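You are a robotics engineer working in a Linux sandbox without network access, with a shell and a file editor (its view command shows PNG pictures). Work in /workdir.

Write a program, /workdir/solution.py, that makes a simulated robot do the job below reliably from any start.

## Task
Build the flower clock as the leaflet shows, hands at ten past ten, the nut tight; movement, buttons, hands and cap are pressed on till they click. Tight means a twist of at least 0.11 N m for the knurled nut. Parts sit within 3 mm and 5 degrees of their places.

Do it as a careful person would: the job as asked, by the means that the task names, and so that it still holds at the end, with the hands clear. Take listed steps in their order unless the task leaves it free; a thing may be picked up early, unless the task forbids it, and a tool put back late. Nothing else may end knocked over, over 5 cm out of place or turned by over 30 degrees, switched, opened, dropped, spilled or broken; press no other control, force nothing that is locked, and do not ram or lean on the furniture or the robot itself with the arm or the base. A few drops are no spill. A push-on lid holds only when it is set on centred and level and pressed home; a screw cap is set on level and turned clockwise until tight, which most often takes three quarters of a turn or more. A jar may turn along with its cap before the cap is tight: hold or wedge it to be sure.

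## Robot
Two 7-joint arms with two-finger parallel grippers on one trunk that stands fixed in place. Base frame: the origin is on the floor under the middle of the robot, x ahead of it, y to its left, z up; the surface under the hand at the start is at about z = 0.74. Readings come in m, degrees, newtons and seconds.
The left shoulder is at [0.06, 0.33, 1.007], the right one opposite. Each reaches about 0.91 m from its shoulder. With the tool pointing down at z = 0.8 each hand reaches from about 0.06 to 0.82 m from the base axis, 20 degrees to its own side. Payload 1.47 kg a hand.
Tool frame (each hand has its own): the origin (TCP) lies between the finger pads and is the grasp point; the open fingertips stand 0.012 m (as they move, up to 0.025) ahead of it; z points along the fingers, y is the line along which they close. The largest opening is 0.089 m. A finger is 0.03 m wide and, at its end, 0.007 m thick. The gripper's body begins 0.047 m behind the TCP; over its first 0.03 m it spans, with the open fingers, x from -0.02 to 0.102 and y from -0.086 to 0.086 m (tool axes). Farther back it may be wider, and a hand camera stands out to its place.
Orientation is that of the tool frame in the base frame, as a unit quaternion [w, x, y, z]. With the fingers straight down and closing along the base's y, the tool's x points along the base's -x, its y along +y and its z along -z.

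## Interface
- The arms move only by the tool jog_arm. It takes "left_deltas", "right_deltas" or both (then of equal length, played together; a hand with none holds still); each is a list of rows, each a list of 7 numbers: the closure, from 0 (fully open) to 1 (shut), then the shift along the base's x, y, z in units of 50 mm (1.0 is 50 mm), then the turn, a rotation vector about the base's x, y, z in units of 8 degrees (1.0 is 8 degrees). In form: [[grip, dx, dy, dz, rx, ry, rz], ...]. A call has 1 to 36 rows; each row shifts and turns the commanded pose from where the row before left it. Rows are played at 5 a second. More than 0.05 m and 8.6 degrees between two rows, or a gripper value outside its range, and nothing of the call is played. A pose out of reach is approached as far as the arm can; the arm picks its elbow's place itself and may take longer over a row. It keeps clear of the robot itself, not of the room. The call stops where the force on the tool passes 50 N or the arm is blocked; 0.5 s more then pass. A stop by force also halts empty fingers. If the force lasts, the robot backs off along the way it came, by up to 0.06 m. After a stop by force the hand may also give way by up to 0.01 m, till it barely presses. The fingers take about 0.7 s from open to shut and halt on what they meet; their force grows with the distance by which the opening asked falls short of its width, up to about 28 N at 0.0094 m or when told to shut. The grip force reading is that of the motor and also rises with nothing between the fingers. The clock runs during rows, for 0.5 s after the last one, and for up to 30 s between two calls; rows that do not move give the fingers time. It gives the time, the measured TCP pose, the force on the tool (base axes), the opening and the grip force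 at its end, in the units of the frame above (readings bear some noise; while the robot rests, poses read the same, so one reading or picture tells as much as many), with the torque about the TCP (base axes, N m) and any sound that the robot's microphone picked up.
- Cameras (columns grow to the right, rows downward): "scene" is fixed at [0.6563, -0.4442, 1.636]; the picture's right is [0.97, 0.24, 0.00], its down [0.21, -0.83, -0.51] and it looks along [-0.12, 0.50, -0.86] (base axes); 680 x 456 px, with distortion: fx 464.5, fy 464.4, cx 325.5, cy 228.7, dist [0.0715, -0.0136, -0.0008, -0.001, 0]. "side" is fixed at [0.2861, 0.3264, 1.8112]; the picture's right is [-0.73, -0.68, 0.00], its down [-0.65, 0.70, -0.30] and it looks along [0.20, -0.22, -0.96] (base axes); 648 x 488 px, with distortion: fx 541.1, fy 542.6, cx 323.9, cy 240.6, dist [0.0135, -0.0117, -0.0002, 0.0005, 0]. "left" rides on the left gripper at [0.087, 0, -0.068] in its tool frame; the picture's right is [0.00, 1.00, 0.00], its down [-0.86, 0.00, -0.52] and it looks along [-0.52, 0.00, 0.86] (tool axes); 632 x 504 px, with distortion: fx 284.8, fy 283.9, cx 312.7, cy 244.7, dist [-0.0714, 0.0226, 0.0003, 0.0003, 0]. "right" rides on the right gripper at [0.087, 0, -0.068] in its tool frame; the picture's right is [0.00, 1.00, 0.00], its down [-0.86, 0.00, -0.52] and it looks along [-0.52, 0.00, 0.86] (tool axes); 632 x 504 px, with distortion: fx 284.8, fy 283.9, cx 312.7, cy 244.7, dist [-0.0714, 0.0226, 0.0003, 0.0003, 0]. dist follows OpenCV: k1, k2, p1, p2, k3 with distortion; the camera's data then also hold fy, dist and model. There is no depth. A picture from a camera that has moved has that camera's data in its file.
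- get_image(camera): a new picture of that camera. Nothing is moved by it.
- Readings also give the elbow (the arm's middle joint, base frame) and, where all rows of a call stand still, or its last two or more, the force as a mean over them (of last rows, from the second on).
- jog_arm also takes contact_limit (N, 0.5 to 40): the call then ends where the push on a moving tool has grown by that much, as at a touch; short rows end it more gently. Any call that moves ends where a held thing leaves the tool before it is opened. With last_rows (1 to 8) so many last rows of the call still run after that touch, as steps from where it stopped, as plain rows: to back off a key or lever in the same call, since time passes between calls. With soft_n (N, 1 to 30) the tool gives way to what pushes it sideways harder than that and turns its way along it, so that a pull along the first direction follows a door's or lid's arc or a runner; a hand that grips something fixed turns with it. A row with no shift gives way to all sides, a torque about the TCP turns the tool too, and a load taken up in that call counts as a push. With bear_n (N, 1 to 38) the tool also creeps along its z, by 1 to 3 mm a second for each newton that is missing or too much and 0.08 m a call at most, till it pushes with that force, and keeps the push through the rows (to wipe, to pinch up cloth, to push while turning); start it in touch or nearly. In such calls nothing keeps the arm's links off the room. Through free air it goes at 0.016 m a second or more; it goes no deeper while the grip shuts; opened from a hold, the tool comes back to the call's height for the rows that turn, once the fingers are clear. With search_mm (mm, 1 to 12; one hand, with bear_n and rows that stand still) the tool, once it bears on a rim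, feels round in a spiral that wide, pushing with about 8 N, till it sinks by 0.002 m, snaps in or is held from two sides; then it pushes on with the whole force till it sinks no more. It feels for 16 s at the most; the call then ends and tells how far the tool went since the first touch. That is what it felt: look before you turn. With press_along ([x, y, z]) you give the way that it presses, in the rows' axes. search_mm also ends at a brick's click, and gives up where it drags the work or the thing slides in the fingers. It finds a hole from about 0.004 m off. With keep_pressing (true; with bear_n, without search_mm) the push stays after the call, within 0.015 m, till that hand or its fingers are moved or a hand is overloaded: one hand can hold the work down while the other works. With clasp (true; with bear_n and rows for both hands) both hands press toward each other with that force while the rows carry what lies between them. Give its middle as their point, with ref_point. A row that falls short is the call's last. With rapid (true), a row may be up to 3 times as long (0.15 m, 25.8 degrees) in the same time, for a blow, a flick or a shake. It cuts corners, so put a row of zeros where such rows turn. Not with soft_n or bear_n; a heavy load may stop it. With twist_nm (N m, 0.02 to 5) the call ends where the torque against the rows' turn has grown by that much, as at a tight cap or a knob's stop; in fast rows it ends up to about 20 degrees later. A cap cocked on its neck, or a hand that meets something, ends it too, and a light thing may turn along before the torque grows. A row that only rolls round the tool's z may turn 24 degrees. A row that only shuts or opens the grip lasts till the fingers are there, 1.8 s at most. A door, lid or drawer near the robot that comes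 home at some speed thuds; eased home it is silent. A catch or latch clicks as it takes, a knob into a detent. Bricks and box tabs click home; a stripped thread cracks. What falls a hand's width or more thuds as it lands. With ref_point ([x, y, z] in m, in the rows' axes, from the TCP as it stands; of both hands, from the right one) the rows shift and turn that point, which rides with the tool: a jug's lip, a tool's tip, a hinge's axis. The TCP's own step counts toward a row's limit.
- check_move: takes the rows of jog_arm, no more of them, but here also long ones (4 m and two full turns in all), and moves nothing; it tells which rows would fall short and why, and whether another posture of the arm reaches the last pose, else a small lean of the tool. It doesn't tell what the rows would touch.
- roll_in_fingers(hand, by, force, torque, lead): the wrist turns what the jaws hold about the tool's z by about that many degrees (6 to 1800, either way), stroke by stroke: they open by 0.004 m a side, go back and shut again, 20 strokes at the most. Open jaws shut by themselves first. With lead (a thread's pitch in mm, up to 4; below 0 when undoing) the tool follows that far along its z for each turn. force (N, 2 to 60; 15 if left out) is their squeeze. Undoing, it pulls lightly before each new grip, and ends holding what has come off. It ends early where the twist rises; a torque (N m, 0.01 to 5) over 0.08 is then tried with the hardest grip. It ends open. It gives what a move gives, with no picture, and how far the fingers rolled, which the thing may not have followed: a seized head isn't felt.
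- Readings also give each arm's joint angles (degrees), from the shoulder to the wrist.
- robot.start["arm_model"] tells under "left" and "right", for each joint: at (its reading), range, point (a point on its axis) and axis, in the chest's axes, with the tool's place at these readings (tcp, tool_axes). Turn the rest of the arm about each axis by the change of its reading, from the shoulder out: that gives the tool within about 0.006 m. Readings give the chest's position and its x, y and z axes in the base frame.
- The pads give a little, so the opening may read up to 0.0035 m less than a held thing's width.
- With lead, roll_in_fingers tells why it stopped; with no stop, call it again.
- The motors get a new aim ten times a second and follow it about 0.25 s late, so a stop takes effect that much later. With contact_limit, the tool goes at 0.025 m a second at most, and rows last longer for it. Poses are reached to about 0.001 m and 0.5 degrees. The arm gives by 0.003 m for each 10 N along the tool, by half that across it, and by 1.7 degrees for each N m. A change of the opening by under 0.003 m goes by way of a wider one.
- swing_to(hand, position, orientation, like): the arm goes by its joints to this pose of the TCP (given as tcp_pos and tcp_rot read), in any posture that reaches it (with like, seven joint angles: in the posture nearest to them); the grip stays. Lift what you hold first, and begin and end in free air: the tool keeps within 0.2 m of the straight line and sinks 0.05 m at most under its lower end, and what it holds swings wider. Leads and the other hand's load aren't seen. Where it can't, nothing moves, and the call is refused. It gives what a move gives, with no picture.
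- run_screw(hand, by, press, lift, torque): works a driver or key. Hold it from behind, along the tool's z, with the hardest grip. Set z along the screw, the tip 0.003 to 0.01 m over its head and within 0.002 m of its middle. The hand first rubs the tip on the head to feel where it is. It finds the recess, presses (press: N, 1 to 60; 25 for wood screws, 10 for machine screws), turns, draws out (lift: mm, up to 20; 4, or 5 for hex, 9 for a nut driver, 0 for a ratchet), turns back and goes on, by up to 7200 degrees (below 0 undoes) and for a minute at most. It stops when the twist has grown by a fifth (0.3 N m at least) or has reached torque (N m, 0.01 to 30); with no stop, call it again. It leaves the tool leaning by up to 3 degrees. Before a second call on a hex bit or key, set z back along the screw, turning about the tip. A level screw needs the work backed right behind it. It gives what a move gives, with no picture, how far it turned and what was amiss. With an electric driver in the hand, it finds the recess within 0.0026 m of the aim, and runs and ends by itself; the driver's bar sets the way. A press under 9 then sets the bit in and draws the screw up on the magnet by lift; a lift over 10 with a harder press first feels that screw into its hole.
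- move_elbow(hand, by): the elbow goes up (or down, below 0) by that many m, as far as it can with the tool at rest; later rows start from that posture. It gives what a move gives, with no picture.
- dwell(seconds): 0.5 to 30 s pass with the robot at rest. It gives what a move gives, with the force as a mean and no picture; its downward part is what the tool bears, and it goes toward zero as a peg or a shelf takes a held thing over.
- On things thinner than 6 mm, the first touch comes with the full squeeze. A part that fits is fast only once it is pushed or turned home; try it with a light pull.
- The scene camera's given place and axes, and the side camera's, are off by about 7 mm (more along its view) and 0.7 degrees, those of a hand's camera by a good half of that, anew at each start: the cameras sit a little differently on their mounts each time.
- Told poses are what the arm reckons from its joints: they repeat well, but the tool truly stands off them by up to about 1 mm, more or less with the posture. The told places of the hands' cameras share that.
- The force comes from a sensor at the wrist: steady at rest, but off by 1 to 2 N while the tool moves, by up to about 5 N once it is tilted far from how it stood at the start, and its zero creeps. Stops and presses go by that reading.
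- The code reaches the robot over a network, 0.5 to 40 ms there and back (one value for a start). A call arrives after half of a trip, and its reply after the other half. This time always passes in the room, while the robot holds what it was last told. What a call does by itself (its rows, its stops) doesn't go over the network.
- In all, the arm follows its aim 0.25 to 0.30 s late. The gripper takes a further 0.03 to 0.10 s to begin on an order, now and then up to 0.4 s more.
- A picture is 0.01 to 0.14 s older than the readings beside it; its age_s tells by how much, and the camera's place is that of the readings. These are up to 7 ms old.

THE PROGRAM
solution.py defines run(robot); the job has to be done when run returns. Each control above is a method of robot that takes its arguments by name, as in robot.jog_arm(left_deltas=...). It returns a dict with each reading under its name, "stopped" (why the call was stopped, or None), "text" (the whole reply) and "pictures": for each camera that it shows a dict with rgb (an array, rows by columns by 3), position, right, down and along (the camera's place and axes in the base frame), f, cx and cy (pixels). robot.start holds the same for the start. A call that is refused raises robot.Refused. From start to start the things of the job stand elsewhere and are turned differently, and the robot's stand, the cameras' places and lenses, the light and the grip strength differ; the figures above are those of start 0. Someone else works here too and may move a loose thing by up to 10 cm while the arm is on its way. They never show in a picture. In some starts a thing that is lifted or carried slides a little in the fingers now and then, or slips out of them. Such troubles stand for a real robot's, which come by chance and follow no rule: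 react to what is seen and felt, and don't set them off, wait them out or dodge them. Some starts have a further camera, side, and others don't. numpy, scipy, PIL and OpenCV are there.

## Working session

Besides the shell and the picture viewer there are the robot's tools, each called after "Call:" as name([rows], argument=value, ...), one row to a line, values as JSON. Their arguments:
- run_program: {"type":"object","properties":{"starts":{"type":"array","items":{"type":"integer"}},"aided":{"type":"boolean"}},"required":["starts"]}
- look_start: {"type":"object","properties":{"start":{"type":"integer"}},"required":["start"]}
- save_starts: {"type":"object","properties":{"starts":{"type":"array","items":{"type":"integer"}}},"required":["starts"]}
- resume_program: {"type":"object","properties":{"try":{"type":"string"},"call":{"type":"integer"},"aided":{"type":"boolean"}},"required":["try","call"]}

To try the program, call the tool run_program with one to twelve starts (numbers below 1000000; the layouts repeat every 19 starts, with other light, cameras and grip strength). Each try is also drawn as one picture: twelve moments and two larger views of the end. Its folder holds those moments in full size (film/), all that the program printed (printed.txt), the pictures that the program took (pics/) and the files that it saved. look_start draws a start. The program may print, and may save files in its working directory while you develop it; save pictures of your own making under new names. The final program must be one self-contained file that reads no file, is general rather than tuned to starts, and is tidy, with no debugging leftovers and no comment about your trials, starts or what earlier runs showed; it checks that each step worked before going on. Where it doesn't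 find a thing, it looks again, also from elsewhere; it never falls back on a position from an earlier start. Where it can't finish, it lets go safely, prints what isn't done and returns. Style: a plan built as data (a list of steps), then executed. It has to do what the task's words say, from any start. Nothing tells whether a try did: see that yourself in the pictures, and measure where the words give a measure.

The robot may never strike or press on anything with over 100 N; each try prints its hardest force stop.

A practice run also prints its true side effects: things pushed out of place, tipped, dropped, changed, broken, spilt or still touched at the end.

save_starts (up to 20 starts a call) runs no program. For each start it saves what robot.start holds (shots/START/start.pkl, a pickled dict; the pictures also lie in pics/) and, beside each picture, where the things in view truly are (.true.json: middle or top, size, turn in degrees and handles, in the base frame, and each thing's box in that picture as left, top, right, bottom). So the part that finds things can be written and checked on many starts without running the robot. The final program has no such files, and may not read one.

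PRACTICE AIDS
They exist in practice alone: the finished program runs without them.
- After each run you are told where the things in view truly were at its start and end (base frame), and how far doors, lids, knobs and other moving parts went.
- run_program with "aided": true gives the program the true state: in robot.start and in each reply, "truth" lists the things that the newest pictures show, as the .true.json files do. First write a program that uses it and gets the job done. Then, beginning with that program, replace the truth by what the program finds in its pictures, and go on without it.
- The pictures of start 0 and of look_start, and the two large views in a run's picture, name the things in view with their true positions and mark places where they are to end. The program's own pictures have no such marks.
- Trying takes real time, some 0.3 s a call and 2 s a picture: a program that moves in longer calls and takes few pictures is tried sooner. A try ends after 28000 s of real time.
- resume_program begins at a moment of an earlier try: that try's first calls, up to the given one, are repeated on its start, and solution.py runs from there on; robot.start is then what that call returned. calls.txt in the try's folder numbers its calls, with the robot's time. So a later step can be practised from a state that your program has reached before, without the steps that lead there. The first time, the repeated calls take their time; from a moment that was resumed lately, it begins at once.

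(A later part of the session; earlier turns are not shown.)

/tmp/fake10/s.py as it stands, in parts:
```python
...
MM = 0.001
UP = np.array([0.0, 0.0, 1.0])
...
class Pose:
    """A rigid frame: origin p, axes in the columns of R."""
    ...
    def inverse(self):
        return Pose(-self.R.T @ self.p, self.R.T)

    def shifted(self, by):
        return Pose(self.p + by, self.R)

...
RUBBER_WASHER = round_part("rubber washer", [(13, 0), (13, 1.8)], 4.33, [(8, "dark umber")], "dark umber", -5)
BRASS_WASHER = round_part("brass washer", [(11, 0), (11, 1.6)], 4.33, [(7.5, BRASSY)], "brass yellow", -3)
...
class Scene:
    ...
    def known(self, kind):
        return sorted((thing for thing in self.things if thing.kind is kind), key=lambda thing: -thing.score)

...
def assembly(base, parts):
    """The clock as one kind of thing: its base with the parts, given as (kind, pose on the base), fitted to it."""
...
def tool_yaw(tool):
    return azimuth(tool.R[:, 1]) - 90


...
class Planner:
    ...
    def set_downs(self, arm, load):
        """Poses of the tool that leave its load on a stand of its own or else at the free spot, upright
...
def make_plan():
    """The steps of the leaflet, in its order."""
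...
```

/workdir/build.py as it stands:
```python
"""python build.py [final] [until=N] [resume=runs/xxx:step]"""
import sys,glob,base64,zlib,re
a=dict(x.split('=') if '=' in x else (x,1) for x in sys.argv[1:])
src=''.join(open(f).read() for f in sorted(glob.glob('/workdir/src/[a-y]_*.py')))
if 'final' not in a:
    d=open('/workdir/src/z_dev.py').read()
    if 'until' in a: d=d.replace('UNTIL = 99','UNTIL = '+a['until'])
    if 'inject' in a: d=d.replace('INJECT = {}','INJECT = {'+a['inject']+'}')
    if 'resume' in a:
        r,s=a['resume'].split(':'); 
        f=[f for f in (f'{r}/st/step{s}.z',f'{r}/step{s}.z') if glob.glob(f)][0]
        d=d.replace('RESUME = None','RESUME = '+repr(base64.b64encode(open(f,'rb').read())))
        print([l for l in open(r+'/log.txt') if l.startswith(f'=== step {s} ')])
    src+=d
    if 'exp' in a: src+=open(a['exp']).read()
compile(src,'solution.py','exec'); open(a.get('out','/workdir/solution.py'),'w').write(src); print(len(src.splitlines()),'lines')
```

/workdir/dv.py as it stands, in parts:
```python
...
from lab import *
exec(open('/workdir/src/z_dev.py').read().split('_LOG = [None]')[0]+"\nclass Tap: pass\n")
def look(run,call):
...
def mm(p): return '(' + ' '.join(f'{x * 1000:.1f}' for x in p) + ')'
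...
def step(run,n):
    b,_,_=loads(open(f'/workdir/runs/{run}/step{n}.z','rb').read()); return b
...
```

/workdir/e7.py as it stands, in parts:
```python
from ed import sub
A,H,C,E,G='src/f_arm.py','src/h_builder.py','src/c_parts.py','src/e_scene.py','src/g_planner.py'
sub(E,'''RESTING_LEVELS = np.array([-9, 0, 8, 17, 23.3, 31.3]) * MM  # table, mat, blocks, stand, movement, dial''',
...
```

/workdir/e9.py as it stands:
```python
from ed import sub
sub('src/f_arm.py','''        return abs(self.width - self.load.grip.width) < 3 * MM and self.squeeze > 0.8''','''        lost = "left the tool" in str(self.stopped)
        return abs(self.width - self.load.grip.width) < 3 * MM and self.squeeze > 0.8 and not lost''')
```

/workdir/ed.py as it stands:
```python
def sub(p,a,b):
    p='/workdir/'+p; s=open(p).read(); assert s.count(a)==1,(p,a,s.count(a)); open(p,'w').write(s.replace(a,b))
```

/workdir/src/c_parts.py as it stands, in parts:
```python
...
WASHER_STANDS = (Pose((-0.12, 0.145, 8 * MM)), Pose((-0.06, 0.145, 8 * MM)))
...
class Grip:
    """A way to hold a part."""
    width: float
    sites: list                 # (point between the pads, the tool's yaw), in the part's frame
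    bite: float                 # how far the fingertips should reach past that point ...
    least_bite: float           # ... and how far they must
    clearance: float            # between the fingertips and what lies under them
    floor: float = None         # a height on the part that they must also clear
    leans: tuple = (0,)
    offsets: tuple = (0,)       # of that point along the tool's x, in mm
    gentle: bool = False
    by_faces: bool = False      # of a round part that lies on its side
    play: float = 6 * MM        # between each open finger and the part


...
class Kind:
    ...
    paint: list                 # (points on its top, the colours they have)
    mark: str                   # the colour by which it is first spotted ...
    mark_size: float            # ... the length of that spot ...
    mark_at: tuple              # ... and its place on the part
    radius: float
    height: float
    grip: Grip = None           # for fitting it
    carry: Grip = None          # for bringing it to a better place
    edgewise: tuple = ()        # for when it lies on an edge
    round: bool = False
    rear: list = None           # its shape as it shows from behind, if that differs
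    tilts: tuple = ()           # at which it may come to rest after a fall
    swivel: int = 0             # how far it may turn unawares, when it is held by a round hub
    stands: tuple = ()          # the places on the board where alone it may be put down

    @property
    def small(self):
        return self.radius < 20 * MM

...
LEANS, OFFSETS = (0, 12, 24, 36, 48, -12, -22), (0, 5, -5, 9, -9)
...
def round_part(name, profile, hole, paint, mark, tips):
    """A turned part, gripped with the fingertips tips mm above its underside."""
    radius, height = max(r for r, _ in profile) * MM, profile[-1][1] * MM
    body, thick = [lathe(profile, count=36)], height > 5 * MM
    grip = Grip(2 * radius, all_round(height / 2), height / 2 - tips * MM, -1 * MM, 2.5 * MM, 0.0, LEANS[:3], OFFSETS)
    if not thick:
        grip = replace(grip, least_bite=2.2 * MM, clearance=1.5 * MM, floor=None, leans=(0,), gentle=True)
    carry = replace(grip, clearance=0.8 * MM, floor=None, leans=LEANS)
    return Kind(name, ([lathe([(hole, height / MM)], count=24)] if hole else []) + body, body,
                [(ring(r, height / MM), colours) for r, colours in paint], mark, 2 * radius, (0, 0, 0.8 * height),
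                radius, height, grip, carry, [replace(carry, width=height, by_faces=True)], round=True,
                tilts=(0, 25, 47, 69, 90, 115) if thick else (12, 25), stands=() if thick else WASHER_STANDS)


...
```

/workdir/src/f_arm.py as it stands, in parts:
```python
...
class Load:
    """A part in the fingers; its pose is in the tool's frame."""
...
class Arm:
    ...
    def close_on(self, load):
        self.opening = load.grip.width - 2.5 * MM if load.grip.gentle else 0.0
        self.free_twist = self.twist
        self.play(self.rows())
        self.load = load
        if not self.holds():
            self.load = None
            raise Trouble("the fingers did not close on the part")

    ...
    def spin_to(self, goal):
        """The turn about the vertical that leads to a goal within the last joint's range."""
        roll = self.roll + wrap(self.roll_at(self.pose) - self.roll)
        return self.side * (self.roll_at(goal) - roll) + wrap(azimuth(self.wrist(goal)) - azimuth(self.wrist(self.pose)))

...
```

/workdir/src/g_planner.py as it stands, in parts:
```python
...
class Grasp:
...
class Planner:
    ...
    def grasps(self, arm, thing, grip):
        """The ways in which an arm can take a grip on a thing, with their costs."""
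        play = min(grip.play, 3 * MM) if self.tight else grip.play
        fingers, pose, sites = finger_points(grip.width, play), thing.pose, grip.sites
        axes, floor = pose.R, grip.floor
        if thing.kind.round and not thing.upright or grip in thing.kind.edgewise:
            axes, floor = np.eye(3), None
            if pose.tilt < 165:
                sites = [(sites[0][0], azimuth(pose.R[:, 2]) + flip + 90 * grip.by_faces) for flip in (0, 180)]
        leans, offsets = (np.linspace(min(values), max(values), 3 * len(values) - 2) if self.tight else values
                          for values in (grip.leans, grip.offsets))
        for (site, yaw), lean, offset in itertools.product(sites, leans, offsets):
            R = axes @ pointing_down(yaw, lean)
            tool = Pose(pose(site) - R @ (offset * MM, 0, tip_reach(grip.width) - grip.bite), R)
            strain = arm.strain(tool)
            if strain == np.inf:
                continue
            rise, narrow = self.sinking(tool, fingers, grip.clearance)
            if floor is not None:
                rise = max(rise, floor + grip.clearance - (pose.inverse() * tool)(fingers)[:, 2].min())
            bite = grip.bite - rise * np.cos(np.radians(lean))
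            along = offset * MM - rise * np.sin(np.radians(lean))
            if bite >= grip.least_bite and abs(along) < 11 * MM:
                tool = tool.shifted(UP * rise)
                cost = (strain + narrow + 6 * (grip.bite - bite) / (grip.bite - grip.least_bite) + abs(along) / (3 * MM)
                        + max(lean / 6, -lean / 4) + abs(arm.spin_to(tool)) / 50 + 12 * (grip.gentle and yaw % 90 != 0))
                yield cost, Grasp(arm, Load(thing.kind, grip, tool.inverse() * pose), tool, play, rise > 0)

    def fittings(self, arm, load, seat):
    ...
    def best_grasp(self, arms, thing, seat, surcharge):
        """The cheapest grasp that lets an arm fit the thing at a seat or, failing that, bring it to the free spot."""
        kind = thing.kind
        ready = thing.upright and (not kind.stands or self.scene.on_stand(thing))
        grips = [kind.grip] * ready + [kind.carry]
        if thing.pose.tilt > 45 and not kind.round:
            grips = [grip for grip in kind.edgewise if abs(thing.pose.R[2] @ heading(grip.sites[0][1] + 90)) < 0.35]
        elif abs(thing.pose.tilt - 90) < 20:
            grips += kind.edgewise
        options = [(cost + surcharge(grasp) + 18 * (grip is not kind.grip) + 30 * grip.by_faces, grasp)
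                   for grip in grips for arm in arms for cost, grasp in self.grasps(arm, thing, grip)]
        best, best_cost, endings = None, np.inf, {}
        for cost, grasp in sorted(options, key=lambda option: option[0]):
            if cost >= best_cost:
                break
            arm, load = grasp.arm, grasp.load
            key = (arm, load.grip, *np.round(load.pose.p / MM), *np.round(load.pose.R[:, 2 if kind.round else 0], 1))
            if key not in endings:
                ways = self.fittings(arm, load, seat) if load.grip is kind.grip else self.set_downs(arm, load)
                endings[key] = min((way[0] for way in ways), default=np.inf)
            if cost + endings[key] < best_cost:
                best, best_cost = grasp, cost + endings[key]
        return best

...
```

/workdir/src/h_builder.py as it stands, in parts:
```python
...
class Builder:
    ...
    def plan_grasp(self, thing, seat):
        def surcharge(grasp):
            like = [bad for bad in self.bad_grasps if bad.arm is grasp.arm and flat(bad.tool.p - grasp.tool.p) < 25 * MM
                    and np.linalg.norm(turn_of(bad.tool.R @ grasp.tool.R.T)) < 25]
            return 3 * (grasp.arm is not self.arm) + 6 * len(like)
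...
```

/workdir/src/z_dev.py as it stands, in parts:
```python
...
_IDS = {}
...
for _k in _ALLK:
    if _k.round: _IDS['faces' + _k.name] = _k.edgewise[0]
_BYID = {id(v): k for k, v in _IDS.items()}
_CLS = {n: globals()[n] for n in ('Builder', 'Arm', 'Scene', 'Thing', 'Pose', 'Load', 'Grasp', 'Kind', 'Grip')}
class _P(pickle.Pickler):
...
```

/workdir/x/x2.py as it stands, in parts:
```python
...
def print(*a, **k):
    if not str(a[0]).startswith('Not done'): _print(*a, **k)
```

```bash
cd /workdir && cp -r src v/src_pre030 && cat > /tmp/e.py <<'EOF'
from ed import sub
sub('src/c_parts.py', '''    by_faces: bool = False      # of a round part that lies on its side
''', '''    by_faces: bool = False      # of a round part that lies on its side
    by_corners: bool = False    # of the pads, with the tool leaning and touching the ground
''')
sub('src/c_parts.py', '''    edgewise: tuple = ()        # for when it lies on an edge
''', '''    edgewise: tuple = ()        # for when it lies on an edge
    flatwise: tuple = ()        # for when it lies too flat for the fingertips
''')
sub('src/c_parts.py', '''    carry = replace(grip, clearance=0.8 * MM, floor=None, leans=LEANS)
''', '''    carry = replace(grip, clearance=0.8 * MM, floor=None, leans=LEANS)
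    pinch = replace(grip, bite=1.5 * MM, least_bite=1 * MM, clearance=-0.75 * MM, leans=(45,), offsets=(-15,),
                    by_corners=True, play=3 * MM)
''')
sub('src/c_parts.py', '''                radius, height, grip, carry, [replace(carry, width=height, by_faces=True)], round=True,
                tilts=(0, 25, 47, 69, 90, 115) if thick else (12, 25), stands=() if thick else WASHER_STANDS)''',
'''                radius, height, grip, carry, [replace(carry, width=height, by_faces=True)], [] if thick else [pinch],
                round=True, tilts=(0, 25, 47, 69, 90, 115) if thick else (12, 25), stands=() if thick else WASHER_STANDS)''')
sub('src/g_planner.py', '''            if bite >= grip.least_bite and abs(along) < 11 * MM:
                tool = tool.shifted(UP * rise)
                cost = (strain + narrow + 6 * (grip.bite - bite) / (grip.bite - grip.least_bite) + abs(along) / (3 * MM)
                        + max(lean / 6, -lean / 4) + abs(arm.spin_to(tool)) / 50 + 12 * (grip.gentle and yaw % 90 != 0))
                yield cost, Grasp(arm, Load(thing.kind, grip, tool.inverse() * pose), tool, play, rise > 0)
''', '''            if bite >= grip.least_bite and (abs(along) < 11 * MM or grip.by_corners):
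                tool = tool.shifted(UP * rise)
                askew_on_stand = grip.gentle and not grip.by_corners and yaw % 90 != 0
                cost = (strain + narrow + 6 * (grip.bite - bite) / (grip.bite - grip.least_bite) + abs(along) / (3 * MM)
                        + max(lean / 6, -lean / 4) + abs(arm.spin_to(tool)) / 50 + 12 * askew_on_stand)
                load = Load(thing.kind, grip, tool.inverse() * pose)
                yield cost, Grasp(arm, load, tool, play, rise > 0 or grip.by_corners)
''')
sub('src/g_planner.py', '''        grips = [kind.grip] * ready + [kind.carry]
''', '''        grips = [kind.grip] * ready + [kind.carry, *kind.flatwise]
''')
sub('src/g_planner.py', '''        options = [(cost + surcharge(grasp) + 18 * (grip is not kind.grip) + 30 * grip.by_faces, grasp)
                   for grip in grips for arm in arms for cost, grasp in self.grasps(arm, thing, grip)]
''', '''        options = [(cost + surcharge(grasp) + (0 if grip is kind.grip else 48 if grip.by_faces or grip.by_corners else 18),
                    grasp) for grip in grips for arm in arms for cost, grasp in self.grasps(arm, thing, grip)]
''')
sub('src/f_arm.py', "load.grip.width - 2.5 * MM if load.grip.gentle", "load.grip.width - 4.5 * MM if load.grip.gentle")
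sub('src/z_dev.py', "    if _k.round: _IDS['faces' + _k.name] = _k.edgewise[0]\n", "    if _k.round: _IDS['faces' + _k.name] = _k.edgewise[0]\n    if _k.flatwise: _IDS['flat' + _k.name] = _k.flatwise[0]\n")
EOF
PYTHONPATH=. python /tmp/e.py && python build.py until=4 inject=1:1,3:1 && cat dv.py | head -40; ls runs | tail -12
```

```text
2083 lines
"""dev: reload a look from a run"""
from lab import *
exec(open('/workdir/src/z_dev.py').read().split('_LOG = [None]')[0]+"\nclass Tap: pass\n")
def look(run,call):
    b=loads(open(f'/workdir/runs/{run}/look{call}.z','rb').read())
    k=[int(l.split('#')[1]) for l in open(f'/workdir/runs/{run}/log.txt') if l.startswith(f'{call} ') and 'get_image' in l][0]
    f=sorted((x for x in glob.glob(f'/workdir/runs/{run}/pics/*.png') if '/000_' not in x),key=lambda x:int(x.split('/')[-1].split('_')[0]))
    f=f[k-1+len(f)-sum('get_image' in l for l in open(f'/workdir/runs/{run}/log.txt'))]
    j=json.load(open(f[:-4]+'.json')); j['rgb']=cv2.imread(f)[...,::-1]
    return b,HandView(j,b.arm.width,b.arm.correction)
def mm(p): return '(' + ' '.join(f'{x * 1000:.1f}' for x in p) + ')'
def ps(p): return f'{mm(p.p)} y{p.yaw:.1f} t{p.tilt:.1f}'
_look=look
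def look(run,call):
    b,v=_look(run,call); sc=b.scene
    b.searches=0
    if sc.clock is not None and b.fitted: sc.clock.kind=assembly(b.base,b.fitted)
    if sc.leaflet:
        x, y, _ = np.moveaxis(sc.leaflet.inverse()(GRID), -1, 0); depth, half_width, top = LEAFLET[3]
        sc.fixed = stamp((sc.leaflet.p[2] + np.maximum(1 - abs(x / depth - 1), 0) * top * (abs(y) < half_width)).astype(np.float32), map(sc.board, [MAT] + FIXTURES))
    return b,v
def crop(v,solids,at,r=60,size=300):
    uv=v.project(at).astype(int); bx=[max(uv[0]-r,0),max(uv[1]-r,0),uv[0]+r,uv[1]+r]
    return cv2.resize(draw(v,solids,size,box=bx),(size,size))
def show(ims,n=5,f='v/a.png'):
    ims=list(ims); ims+=[ims[0]*0]*(-len(ims)%n if len(ims)>n else 0)
    cv2.imwrite('/workdir/'+f,np.vstack([np.hstack(ims[i:i+n]) for i in range(0,len(ims),n)])[...,::-1])
def refix(sc):
    x, y, _ = np.moveaxis(sc.leaflet.inverse()(GRID), -1, 0); depth, half_width, top = LEAFLET[3]
    sc.fixed = stamp((sc.leaflet.p[2] + np.maximum(1 - abs(x / depth - 1), 0) * top * (abs(y) < half_width)).astype(np.float32), map(sc.board, [MAT] + FIXTURES))
def step(run,n):
    b,_,_=loads(open(f'/workdir/runs/{run}/step{n}.z','rb').read()); return b
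def raw(v,at,r=50,size=380):
    uv=v.project(np.asarray(at,float)); M=np.array([[size/(2*r),0,size/2-uv[0]*size/(2*r)],[0,size/(2*r),size/2-uv[1]*size/(2*r)]])
    return cv2.warpAffine(v.rgb,M,(size,size),flags=cv2.INTER_CUBIC)
028_start38
028_start39
028_start40
028_start41
028_start42
028_start43
028_start44
028_start45
029_start0
029_start1
029_start18
029_start28
```

```bash
cd /workdir && cat > t89.py <<'EOF'
from dv import *
import time
for n,kind in ((1,RUBBER_WASHER),(3,BRASS_WASHER)):
    b=step('022_start'+sorted(x.split('start')[1] for x in glob.glob('runs/022_*'))[0],n); sc=b.scene; b.searches=0
    if b.fitted: sc.clock.kind=assembly(b.base,b.fitted)
    t=sc.known(kind)[0]; st=make_plan()[n]
    B=sc.board; c=sc.clock.pose
    spots=[B((-.11,.09,0)),B((0.1,.12,0)),B((0.0,-.15,0)),B((-.17,.1,-.009)),B((.13,.2,0))]+([c((.04,0.01,0)),c((-.03,0.02,0)),c((.085,0.02,0))] if n==3 else [c((.048,0.0,.008)),c((0,0.05,.008))])
    for p in spots:
        t.pose=Pose(p); t0=time.time(); pl,g=b.plan_grasp(t,st.seat)
        if g:
            sd=min(pl.set_downs(g.arm,g.load),key=lambda o:o[0]) if g.load.grip is not kind.grip else None
            print(kind.name,mm(p),g.arm.hand,g.load.grip.by_corners,mm(g.tool.p),round(tool_yaw(g.tool)),round(180-g.tool.tilt),sd and (round(sd[0],1),mm(sd[1](g.load.pose.p)),round(tool_yaw(sd[1]))),f'{time.time()-t0:.1f}s')
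        else: print(kind.name,mm(p),None)
EOF
python t89.py
```

```text
rubber washer (492.1 111.2 749.2) right True (486.2 111.2 777.1) -180 45 (np.float64(2.0), '(482.4 166.2 757.2)', -90) 0.2s
rubber washer (702.2 139.9 749.2) right True (696.4 139.9 777.2) -180 45 (np.float64(2.0), '(482.4 166.2 757.2)', -90) 0.1s
rubber washer (600.5 -129.5 749.1) right True (594.7 -129.5 777.1) -180 45 (np.float64(2.0), '(482.4 166.2 757.2)', -90) 0.2s
rubber washer (432.1 121.6 740.2) right True (426.2 121.6 768.2) -180 45 (np.float64(2.0), '(482.4 166.2 757.2)', -90) 1.2s
rubber washer (732.7 219.7 749.2) left True (726.9 219.7 777.2) -180 45 (np.float64(0.0), '(482.4 166.2 757.2)', -180) 0.8s
rubber washer (638.3 19.5 756.8) None
rubber washer (590.3 69.6 756.8) None
brass washer (492.1 111.2 749.2) left True (495.0 116.3 777.1) 60 45 (np.float64(0.0), '(482.4 166.2 757.2)', 75) 0.2s
brass washer (702.2 139.9 749.2) left True (702.2 145.8 777.1) 90 45 (np.float64(0.0), '(482.4 166.2 757.2)', 90) 0.1s
brass washer (600.5 -129.5 749.1) left True (602.1 -123.8 777.0) 75 45 (np.float64(0.0), '(482.4 166.2 757.2)', 75) 0.2s
brass washer (432.1 121.6 740.2) left True (426.2 121.6 768.1) -180 45 (np.float64(0.0), '(482.4 166.2 757.2)', -180) 1.5s
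brass washer (732.7 219.7 749.2) left True (726.8 219.7 777.2) -180 45 (np.float64(0.0), '(482.4 166.2 757.2)', -180) 1.0s
brass washer (632.5 28.7 781.8) left True (634.1 34.5 809.8) 75 45 (np.float64(0.0), '(482.4 166.2 757.2)', 75) 0.2s
brass washer (562.5 38.7 781.7) left True (565.5 43.9 809.7) 60 45 (np.float64(0.0), '(482.4 166.2 757.2)', 75) 0.2s
brass washer (677.5 38.7 781.9) left True (677.5 44.7 809.8) 90 45 (np.float64(0.0), '(482.4 166.2 757.2)', 90) 0.2s
```

Call:
run_program(starts=[46,47,48,49,50,51,52,53], aided=true)

```text
start 46: the program ran to its end; ended at 505 s after 258 calls; force stops 0; side effects: none; picture: runs/030_start46/film.png
truly, at the start (base frame, m): rubber washer middle [0.482, 0.165, 0.758], turned -90.0 degrees; brass washer middle [0.542, 0.165, 0.758], turned -90.0 degrees; clock dial middle [0.602, 0.32, 0.774], turned -55.0 degrees; clock movement middle [0.663, -0.116, 0.774], turned 113.0 degrees; knurled nut middle [0.602, 0.165, 0.753], turned -90.0 degrees; purple flower button middle [0.473, 0.085, 0.754], turned -177.0 degrees; yellow flower button middle [0.454, -0.242, 0.754], turned 76.0 degrees; pink flower button middle [0.668, -0.387, 0.754], turned 155.0 degrees; blue flower button middle [0.412, 0.072, 0.745], turned -85.0 degrees; purple flower button middle [0.496, -0.357, 0.754], turned -99.0 degrees; yellow flower button middle [0.436, -0.295, 0.751], turned -166.0 degrees; pink flower button middle [0.611, -0.366, 0.754], turned 94.0 degrees; blue flower button middle [0.555, -0.233, 0.754], turned -72.0 degrees; purple flower button middle [0.42, -0.362, 0.745], turned 152.0 degrees; yellow flower button middle [0.418, -0.143, 0.745], turned 178.0 degrees; pink flower button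 middle [0.411, -0.056, 0.745], turned 109.0 degrees
truly, at the end (base frame, m): brass washer middle [0.592, 0.018, 0.782], turned -89.0 degrees; clock dial middle [0.592, 0.018, 0.777], turned -89.0 degrees; clock movement middle [0.597, 0.019, 0.782], turned -90.0 degrees; knurled nut middle [0.602, 0.165, 0.753], turned -90.0 degrees; purple flower button middle [0.473, 0.085, 0.754], turned -177.0 degrees; yellow flower button middle [0.454, -0.242, 0.754], turned 76.0 degrees; pink flower button middle [0.668, -0.387, 0.754], turned 155.0 degrees; blue flower button middle [0.412, 0.072, 0.745], turned -85.0 degrees; purple flower button middle [0.496, -0.357, 0.754], turned -99.0 degrees; yellow flower button middle [0.436, -0.295, 0.751], turned -165.0 degrees; pink flower button middle [0.611, -0.366, 0.754], turned 94.0 degrees; blue flower button middle [0.555, -0.233, 0.754], turned -72.0 degrees; purple flower button middle [0.42, -0.362, 0.745], turned 152.0 degrees; yellow flower button middle [0.418, -0.143, 0.745], turned 178.0 degrees; pink flower button middle [0.411, -0.056, 0.745], turned 109.0 degrees; blue flower button middle [0.519, -0.125, 0.754], turned -62.0 degrees
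inject 1 rubber washer: the part slipped out of the fingers
inject 3 brass washer: the part slipped out of the fingers
brass washer: the fingers did not close on the part
Not done: nut, purple button at 12, yellow button at 1, pink button at 2, blue button at 3, purple button at 4, yellow button at 5, pink button at 6, blue button at 7, purple button at 8, yellow button at 9, pink button at 10, blue button at 11, hour hand, minute hand, cap
sim 505s real 869s cpu 75s calls 258 pics 72 0:44 1:255 2:27 3:137

start 47: the program ran to its end; ended at 311 s after 170 calls; force stops 0; side effects: none; picture: runs/030_start47/film.png
truly, at the start (base frame, m): rubber washer middle [0.432, 0.315, 0.758], turned -90.0 degrees; brass washer middle [0.492, 0.315, 0.758], turned -90.0 degrees; clock dial middle [0.552, 0.47, 0.774], turned -55.0 degrees; clock movement middle [0.669, -0.035, 0.774], turned -103.0 degrees; knurled nut middle [0.415, 0.195, 0.753], turned 0.0 degrees; purple flower button middle [0.469, -0.256, 0.752], turned 9.0 degrees; yellow flower button middle [0.359, -0.266, 0.745], turned 74.0 degrees; pink flower button middle [0.615, 0.027, 0.754], turned 0.0 degrees; blue flower button middle [0.549, -0.01, 0.754], turned -58.0 degrees; purple flower button middle [0.642, -0.219, 0.754], turned 133.0 degrees; yellow flower button middle [0.587, -0.174, 0.754], turned -127.0 degrees; pink flower button middle [0.402, -0.135, 0.754], turned 6.0 degrees; blue flower button middle [0.414, 0.065, 0.754], turned 115.0 degrees; purple flower button middle [0.442, -0.202, 0.754], turned 53.0 degrees; yellow flower button middle [0.418, 0.133, 0.754], turned -148.0 degrees; pink flower button middle [0.758, -0.121, 0.745], turned -85.0 degrees
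truly, at the end (base frame, m): rubber washer middle [0.546, 0.171, 0.774], turned -90.0 degrees; brass washer middle [0.544, 0.171, 0.782], turned 127.0 degrees; clock dial middle [0.546, 0.171, 0.777], turned -90.0 degrees; clock movement middle [0.551, 0.171, 0.782], turned -90.0 degrees; knurled nut middle [0.415, 0.195, 0.753], turned 0.0 degrees; purple flower button middle [0.469, -0.256, 0.752], turned 8.0 degrees; yellow flower button middle [0.359, -0.266, 0.745], turned 74.0 degrees; pink flower button middle [0.615, 0.027, 0.754], turned 0.0 degrees; blue flower button middle [0.549, -0.01, 0.754], turned -58.0 degrees; purple flower button middle [0.642, -0.219, 0.754], turned 133.0 degrees; yellow flower button middle [0.587, -0.174, 0.754], turned -127.0 degrees; pink flower button middle [0.402, -0.135, 0.754], turned 6.0 degrees; blue flower button middle [0.414, 0.065, 0.754], turned 115.0 degrees; purple flower button middle [0.442, -0.202, 0.754], turned 53.0 degrees; yellow flower button middle [0.418, 0.133, 0.754], turned -148.0 degrees; pink flower button middle [0.758, -0.121, 0.745], turned -85.0 degrees
inject 1 rubber washer: the part slipped out of the fingers
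inject 3 brass washer: the part slipped out of the fingers
brass washer: the part slipped out of the fingers
brass washer: the part slipped out of the fingers
Not done: nut, purple button at 12, yellow button at 1, pink button at 2, blue button at 3, purple button at 4, yellow button at 5, pink button at 6, blue button at 7, purple button at 8, yellow button at 9, pink button at 10, blue button at 11, hour hand, minute hand, cap
sim 311s real 632s cpu 43s calls 170 pics 44 0:40 1:72 2:25 3:130

start 48: the program ran to its end; ended at 529 s after 271 calls; force stops 0; side effects: none; picture: runs/030_start48/film.png
truly, at the start (base frame, m): rubber washer middle [0.432, 0.265, 0.758], turned -90.0 degrees; brass washer middle [0.492, 0.265, 0.758], turned -90.0 degrees; clock dial middle [0.552, 0.42, 0.774], turned -55.0 degrees; clock movement middle [0.619, -0.058, 0.774], turned 165.0 degrees; knurled nut middle [0.471, 0.339, 0.753], turned 173.0 degrees; purple flower button middle [0.439, -0.162, 0.754], turned 150.0 degrees; yellow flower button middle [0.379, 0.166, 0.745], turned 30.0 degrees; pink flower button middle [0.601, -0.241, 0.754], turned -68.0 degrees; blue flower button middle [0.43, 0.077, 0.754], turned -70.0 degrees; purple flower button middle [0.405, 0.0, 0.754], turned -27.0 degrees; yellow flower button middle [0.482, -0.017, 0.754], turned -168.0 degrees; pink flower button middle [0.729, -0.133, 0.745], turned -88.0 degrees; blue flower button middle [0.563, 0.013, 0.754], turned 5.0 degrees; purple flower button middle [0.401, -0.064, 0.754], turned 61.0 degrees; yellow flower button middle [0.747, -0.205, 0.745], turned 32.0 degrees; pink flower button middle [0.538, -0.175, 0.754], turned -169.0 degrees
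truly, at the end (base frame, m): rubber washer middle [0.487, 0.131, 0.758], turned -35.0 degrees; brass washer middle [0.492, 0.265, 0.758], turned -90.0 degrees; clock dial middle [0.552, 0.42, 0.774], turned -55.0 degrees; clock movement middle [0.548, 0.12, 0.782], turned -91.0 degrees; knurled nut middle [0.471, 0.339, 0.753], turned 173.0 degrees; purple flower button middle [0.439, -0.162, 0.754], turned 150.0 degrees; yellow flower button middle [0.379, 0.166, 0.745], turned 30.0 degrees; pink flower button middle [0.601, -0.241, 0.754], turned -68.0 degrees; blue flower button middle [0.43, 0.077, 0.754], turned -70.0 degrees; purple flower button middle [0.405, 0.0, 0.754], turned -27.0 degrees; yellow flower button middle [0.482, -0.017, 0.754], turned -168.0 degrees; pink flower button middle [0.729, -0.133, 0.745], turned -88.0 degrees; blue flower button middle [0.563, 0.013, 0.754], turned 5.0 degrees; purple flower button middle [0.401, -0.064, 0.754], turned 61.0 degrees; yellow flower button middle [0.747, -0.205, 0.745], turned 32.0 degrees; pink flower button middle [0.538, -0.175, 0.754], turned -169.0 degrees
inject 1 rubber washer: the part slipped out of the fingers
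rubber washer: the rubber washer could not be taken
rubber washer: the rubber washer could not be taken
rubber washer: no rubber washer was found
Not done: rubber washer, dial, brass washer, nut, purple button at 12, yellow button at 1, pink button at 2, blue button at 3, purple button at 4, yellow button at 5, pink button at 6, blue button at 7, purple button at 8, yellow button at 9, pink button at 10, blue button at 11, hour hand, minute hand, cap
sim 529s real 801s cpu 131s calls 271 pics 97 0:38 1:447!

start 49: the program ran to its end; ended at 908 s after 550 calls; force stops 0; side effects: none; picture: runs/030_start49/film.png
truly, at the start (base frame, m): rubber washer middle [0.532, 0.215, 0.758], turned -90.0 degrees; brass washer middle [0.592, 0.215, 0.758], turned -90.0 degrees; clock dial middle [0.652, 0.37, 0.774], turned -55.0 degrees; clock movement middle [0.88, -0.27, 0.765], turned 38.0 degrees; knurled nut middle [0.652, 0.215, 0.753], turned -90.0 degrees; purple flower button middle [0.573, -0.295, 0.754], turned 105.0 degrees; yellow flower button middle [0.477, 0.045, 0.745], turned -154.0 degrees; pink flower button middle [0.604, -0.348, 0.754], turned -133.0 degrees; blue flower button middle [0.497, 0.129, 0.754], turned -175.0 degrees; purple flower button middle [0.685, -0.087, 0.754], turned 40.0 degrees; yellow flower button middle [0.762, -0.101, 0.754], turned 106.0 degrees; pink flower button middle [0.496, -0.018, 0.754], turned -148.0 degrees; blue flower button middle [0.631, -0.133, 0.754], turned -107.0 degrees; purple flower button middle [0.682, -0.279, 0.754], turned -114.0 degrees; yellow flower button middle [0.529, -0.203, 0.754], turned 155.0 degrees; pink flower button middle [0.546, 0.176, 0.754], turned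 -87.0 degrees
truly, at the end (base frame, m): rubber washer middle [0.532, 0.215, 0.758], turned -90.0 degrees; brass washer middle [0.592, 0.215, 0.758], turned -90.0 degrees; clock dial middle [0.652, 0.37, 0.774], turned -55.0 degrees; clock movement middle [0.562, -0.049, 0.774], turned 50.0 degrees; knurled nut middle [0.652, 0.215, 0.753], turned -90.0 degrees; purple flower button middle [0.573, -0.295, 0.754], turned 105.0 degrees; yellow flower button middle [0.477, 0.045, 0.745], turned -154.0 degrees; pink flower button middle [0.604, -0.348, 0.754], turned -133.0 degrees; blue flower button middle [0.497, 0.129, 0.754], turned -175.0 degrees; purple flower button middle [0.685, -0.087, 0.754], turned 40.0 degrees; yellow flower button middle [0.762, -0.101, 0.754], turned 106.0 degrees; pink flower button middle [0.496, -0.018, 0.754], turned -148.0 degrees; blue flower button middle [0.631, -0.133, 0.754], turned -107.0 degrees; purple flower button middle [0.682, -0.279, 0.754], turned -114.0 degrees; yellow flower button middle [0.529, -0.203, 0.754], turned 155.0 degrees; pink flower button middle [0.546, 0.176, 0.754], turned -87.0 degrees
movement: the movement could not be taken
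movement: the part slipped out of the fingers
movement: the movement could not be taken
movement: the movement could not be taken
Not done: movement, rubber washer, dial, brass washer, nut, purple button at 12, yellow button at 1, pink button at 2, blue button at 3, purple button at 4, yellow button at 5, pink button at 6, blue button at 7, purple button at 8, yellow button at 9, pink button at 10, blue button at 11, hour hand, minute hand, cap
sim 908s real 1572s cpu 206s calls 550 pics 105 0:865!

start 50: the program ran to its end; ended at 317 s after 167 calls; force stops 0; side effects: none; picture: runs/030_start50/film.png
truly, at the start (base frame, m): rubber washer middle [0.432, 0.165, 0.758], turned -90.0 degrees; brass washer middle [0.492, 0.165, 0.758], turned -90.0 degrees; clock dial middle [0.552, 0.32, 0.774], turned -55.0 degrees; clock movement middle [0.664, -0.187, 0.774], turned -176.0 degrees; knurled nut middle [0.43, 0.085, 0.753], turned -79.0 degrees; purple flower button middle [0.583, -0.135, 0.754], turned -14.0 degrees; yellow flower button middle [0.463, -0.193, 0.754], turned -32.0 degrees; pink flower button middle [0.497, -0.244, 0.754], turned 113.0 degrees; blue flower button middle [0.391, -0.401, 0.752], turned 158.0 degrees; purple flower button middle [0.427, -0.003, 0.754], turned -166.0 degrees; yellow flower button middle [0.429, -0.073, 0.754], turned -24.0 degrees; pink flower button middle [0.556, -0.087, 0.754], turned 57.0 degrees; blue flower button middle [0.405, -0.177, 0.754], turned 102.0 degrees; purple flower button middle [0.36, -0.092, 0.745], turned 91.0 degrees; yellow flower button middle [0.669, -0.375, 0.754], turned 49.0 degrees; pink flower button middle [0.444, -0.305, 0.754], turned -79.0 degrees
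truly, at the end (base frame, m): rubber washer middle [0.543, 0.02, 0.774], turned -90.0 degrees; brass washer middle [0.543, 0.02, 0.782], turned -87.0 degrees; clock dial middle [0.543, 0.019, 0.777], turned -89.0 degrees; clock movement middle [0.549, 0.02, 0.782], turned -90.0 degrees; knurled nut middle [0.43, 0.085, 0.753], turned -79.0 degrees; purple flower button middle [0.583, -0.135, 0.754], turned -14.0 degrees; yellow flower button middle [0.463, -0.193, 0.754], turned -32.0 degrees; pink flower button middle [0.497, -0.244, 0.754], turned 113.0 degrees; blue flower button middle [0.391, -0.401, 0.752], turned 158.0 degrees; purple flower button middle [0.427, -0.003, 0.754], turned -166.0 degrees; yellow flower button middle [0.429, -0.073, 0.754], turned -24.0 degrees; pink flower button middle [0.556, -0.087, 0.754], turned 57.0 degrees; blue flower button middle [0.405, -0.177, 0.754], turned 102.0 degrees; purple flower button middle [0.36, -0.092, 0.745], turned 91.0 degrees; yellow flower button middle [0.669, -0.375, 0.754], turned 49.0 degrees; pink flower button middle [0.444, -0.305, 0.754], turned -79.0 degrees
inject 1 rubber washer: the part slipped out of the fingers
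inject 3 brass washer: the part slipped out of the fingers
Not done: nut, purple button at 12, yellow button at 1, pink button at 2, blue button at 3, purple button at 4, yellow button at 5, pink button at 6, blue button at 7, purple button at 8, yellow button at 9, pink button at 10, blue button at 11, hour hand, minute hand, cap
sim 317s real 592s cpu 53s calls 167 pics 49 0:69 1:138 2:39 3:29

start 51: the program ran to its end; ended at 1174 s after 588 calls; force stops 0; side effects: none; picture: runs/030_start51/film.png
truly, at the start (base frame, m): rubber washer middle [0.482, 0.165, 0.758], turned -90.0 degrees; brass washer middle [0.542, 0.165, 0.758], turned -90.0 degrees; clock dial middle [0.602, 0.32, 0.774], turned -55.0 degrees; clock movement middle [0.598, -0.153, 0.774], turned 14.0 degrees; knurled nut middle [0.602, 0.165, 0.753], turned -90.0 degrees; purple flower button middle [0.662, -0.354, 0.754], turned 92.0 degrees; yellow flower button middle [0.593, -0.303, 0.754], turned 157.0 degrees; pink flower button middle [0.483, -0.356, 0.754], turned -107.0 degrees; blue flower button middle [0.721, -0.092, 0.754], turned 4.0 degrees; purple flower button middle [0.482, -0.002, 0.754], turned 77.0 degrees; yellow flower button middle [0.518, -0.288, 0.754], turned -52.0 degrees; pink flower button middle [0.493, -0.213, 0.754], turned -104.0 degrees; blue flower button middle [0.595, -0.375, 0.754], turned -32.0 degrees; purple flower button middle [0.736, -0.177, 0.754], turned 35.0 degrees; yellow flower button middle [0.55, -0.396, 0.754], turned -170.0 degrees; pink flower button middle [0.463, -0.085, 0.754], turned -157.0 degrees
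truly, at the end (base frame, m): rubber washer middle [0.595, 0.158, 0.756], turned -90.0 degrees; brass washer middle [0.594, 0.02, 0.781], turned -91.0 degrees; clock dial middle [0.594, 0.02, 0.776], turned -90.0 degrees; clock movement middle [0.6, 0.02, 0.782], turned -90.0 degrees; knurled nut middle [0.603, 0.172, 0.753], turned -85.0 degrees; purple flower button middle [0.662, -0.354, 0.754], turned 92.0 degrees; yellow flower button middle [0.593, -0.303, 0.754], turned 157.0 degrees; pink flower button middle [0.483, -0.356, 0.754], turned -107.0 degrees; blue flower button middle [0.721, -0.092, 0.754], turned 4.0 degrees; purple flower button middle [0.482, -0.002, 0.754], turned 77.0 degrees; yellow flower button middle [0.518, -0.288, 0.754], turned -52.0 degrees; pink flower button middle [0.493, -0.213, 0.754], turned -104.0 degrees; blue flower button middle [0.595, -0.375, 0.754], turned -32.0 degrees; purple flower button middle [0.736, -0.177, 0.754], turned 35.0 degrees; yellow flower button middle [0.55, -0.396, 0.754], turned -170.0 degrees; pink flower button middle [0.463, -0.085, 0.754], turned -157.0 degrees
movement: the part slipped out of the fingers
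inject 1 rubber washer: the part slipped out of the fingers
rubber washer: stopped in row 1 (right hand): the held thing left the tool; the commanded pose is now the measured one
dial: the part slipped out of the fingers
dial: the part slipped out of the fingers
dial: the part slipped out of the fingers
dial: no dial was found
dial: the part slipped out of the fingers
dial: the part slipped out of the fingers
inject 3 brass washer: the part slipped out of the fingers
Not done: nut, purple button at 12, yellow button at 1, pink button at 2, blue button at 3, purple button at 4, yellow button at 5, pink button at 6, blue button at 7, purple button at 8, yellow button at 9, pink button at 10, blue button at 11, hour hand, minute hand, cap
sim 1174s real 1821s cpu 214s calls 588 pics 181 0:92 1:171 2:780 3:89

start 52: the program ran to its end; ended at 431 s after 238 calls; force stops 0; side effects: none; picture: runs/030_start52/film.png
truly, at the start (base frame, m): rubber washer middle [0.382, 0.165, 0.758], turned -90.0 degrees; brass washer middle [0.442, 0.165, 0.758], turned -90.0 degrees; clock dial middle [0.502, 0.32, 0.774], turned -55.0 degrees; clock movement middle [0.591, -0.192, 0.774], turned 17.0 degrees; knurled nut middle [0.502, 0.165, 0.753], turned -90.0 degrees; purple flower button middle [0.353, -0.016, 0.754], turned 164.0 degrees; yellow flower button middle [0.351, -0.094, 0.754], turned 31.0 degrees; pink flower button middle [0.329, -0.154, 0.745], turned -140.0 degrees; blue flower button middle [0.524, -0.32, 0.754], turned -91.0 degrees; purple flower button middle [0.517, -0.126, 0.754], turned -179.0 degrees; yellow flower button middle [0.429, -0.39, 0.754], turned 105.0 degrees; pink flower button middle [0.334, -0.28, 0.75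], turned -84.0 degrees; blue flower button middle [0.452, -0.289, 0.754], turned -1.0 degrees; purple flower button middle [0.345, 0.113, 0.754], turned 124.0 degrees; yellow flower button middle [0.335, 0.049, 0.751], turned 77.0 degrees; pink flower button middle [0.591, -0.099, 0.754], turned -145.0 degrees
truly, at the end (base frame, m): rubber washer middle [0.495, 0.02, 0.774], turned -90.0 degrees; brass washer middle [0.495, 0.02, 0.782], turned -134.0 degrees; clock dial middle [0.495, 0.02, 0.777], turned -90.0 degrees; clock movement middle [0.5, 0.02, 0.782], turned -90.0 degrees; knurled nut middle [0.502, 0.165, 0.753], turned -90.0 degrees; purple flower button middle [0.353, -0.016, 0.754], turned 164.0 degrees; yellow flower button middle [0.351, -0.094, 0.754], turned 31.0 degrees; pink flower button middle [0.329, -0.154, 0.745], turned -140.0 degrees; blue flower button middle [0.524, -0.32, 0.754], turned -91.0 degrees; purple flower button middle [0.517, -0.126, 0.754], turned -179.0 degrees; yellow flower button middle [0.429, -0.39, 0.754], turned 105.0 degrees; pink flower button middle [0.334, -0.28, 0.75], turned -85.0 degrees; blue flower button middle [0.452, -0.289, 0.754], turned -1.0 degrees; purple flower button middle [0.345, 0.113, 0.754], turned 124.0 degrees; yellow flower button middle [0.335, 0.049, 0.751], turned 77.0 degrees; pink flower button middle [0.591, -0.099, 0.754], turned -145.0 degrees
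inject 1 rubber washer: the part slipped out of the fingers
inject 3 brass washer: the part slipped out of the fingers
brass washer: the fingers did not close on the part
brass washer: the fingers did not close on the part
brass washer: the fingers did not close on the part
brass washer: the part slipped out of the fingers
Not done: nut, purple button at 12, yellow button at 1, pink button at 2, blue button at 3, purple button at 4, yellow button at 5, pink button at 6, blue button at 7, purple button at 8, yellow button at 9, pink button at 10, blue button at 11, hour hand, minute hand, cap
sim 431s real 796s cpu 61s calls 238 pics 64 0:43 1:85 2:28 3:231

start 53: the program ran to its end; ended at 350 s after 183 calls; force stops 0; side effects: none; picture: runs/030_start53/film.png
truly, at the start (base frame, m): rubber washer middle [0.382, 0.265, 0.758], turned -90.0 degrees; brass washer middle [0.442, 0.265, 0.758], turned -90.0 degrees; clock dial middle [0.502, 0.42, 0.774], turned -55.0 degrees; clock movement middle [0.531, -0.088, 0.774], turned 88.0 degrees; knurled nut middle [0.502, 0.265, 0.753], turned -90.0 degrees; purple flower button middle [0.744, -0.228, 0.745], turned 4.0 degrees; yellow flower button middle [0.313, -0.097, 0.745], turned 137.0 degrees; pink flower button middle [0.387, -0.256, 0.754], turned 36.0 degrees; blue flower button middle [0.311, 0.104, 0.745], turned -2.0 degrees; purple flower button middle [0.345, 0.035, 0.754], turned 162.0 degrees; yellow flower button middle [0.518, -0.299, 0.754], turned -54.0 degrees; pink flower button middle [0.472, -0.249, 0.754], turned -94.0 degrees; blue flower button middle [0.434, -0.037, 0.754], turned 53.0 degrees; purple flower button middle [0.368, -0.063, 0.754], turned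 83.0 degrees; yellow flower button middle [0.638, 0.014, 0.754], turned 96.0 degrees; pink flower button middle [0.617, -0.115, 0.754], turned -73.0 degrees
truly, at the end (base frame, m): rubber washer middle [0.493, 0.121, 0.774], turned -89.0 degrees; brass washer middle [0.493, 0.121, 0.782], turned -91.0 degrees; clock dial middle [0.493, 0.121, 0.777], turned -89.0 degrees; clock movement middle [0.499, 0.121, 0.782], turned -90.0 degrees; knurled nut middle [0.502, 0.265, 0.753], turned -90.0 degrees; purple flower button middle [0.744, -0.228, 0.745], turned 4.0 degrees; yellow flower button middle [0.313, -0.097, 0.745], turned 137.0 degrees; pink flower button middle [0.387, -0.256, 0.754], turned 36.0 degrees; blue flower button middle [0.311, 0.104, 0.745], turned -2.0 degrees; purple flower button middle [0.345, 0.035, 0.754], turned 162.0 degrees; yellow flower button middle [0.518, -0.299, 0.754], turned -54.0 degrees; pink flower button middle [0.472, -0.249, 0.754], turned -94.0 degrees; blue flower button middle [0.434, -0.037, 0.754], turned 53.0 degrees; purple flower button middle [0.368, -0.063, 0.754], turned 83.0 degrees; yellow flower button middle [0.638, 0.014, 0.754], turned 96.0 degrees; pink flower button middle [0.617, -0.115, 0.754], turned -73.0 degrees
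inject 1 rubber washer: the part slipped out of the fingers
inject 3 brass washer: the part slipped out of the fingers
brass washer: the fingers did not close on the part
Not done: nut, purple button at 12, yellow button at 1, pink button at 2, blue button at 3, purple button at 4, yellow button at 5, pink button at 6, blue button at 7, purple button at 8, yellow button at 9, pink button at 10, blue button at 11, hour hand, minute hand, cap
sim 350s real 655s cpu 52s calls 183 pics 51 0:43 1:96 2:37 3:133
```

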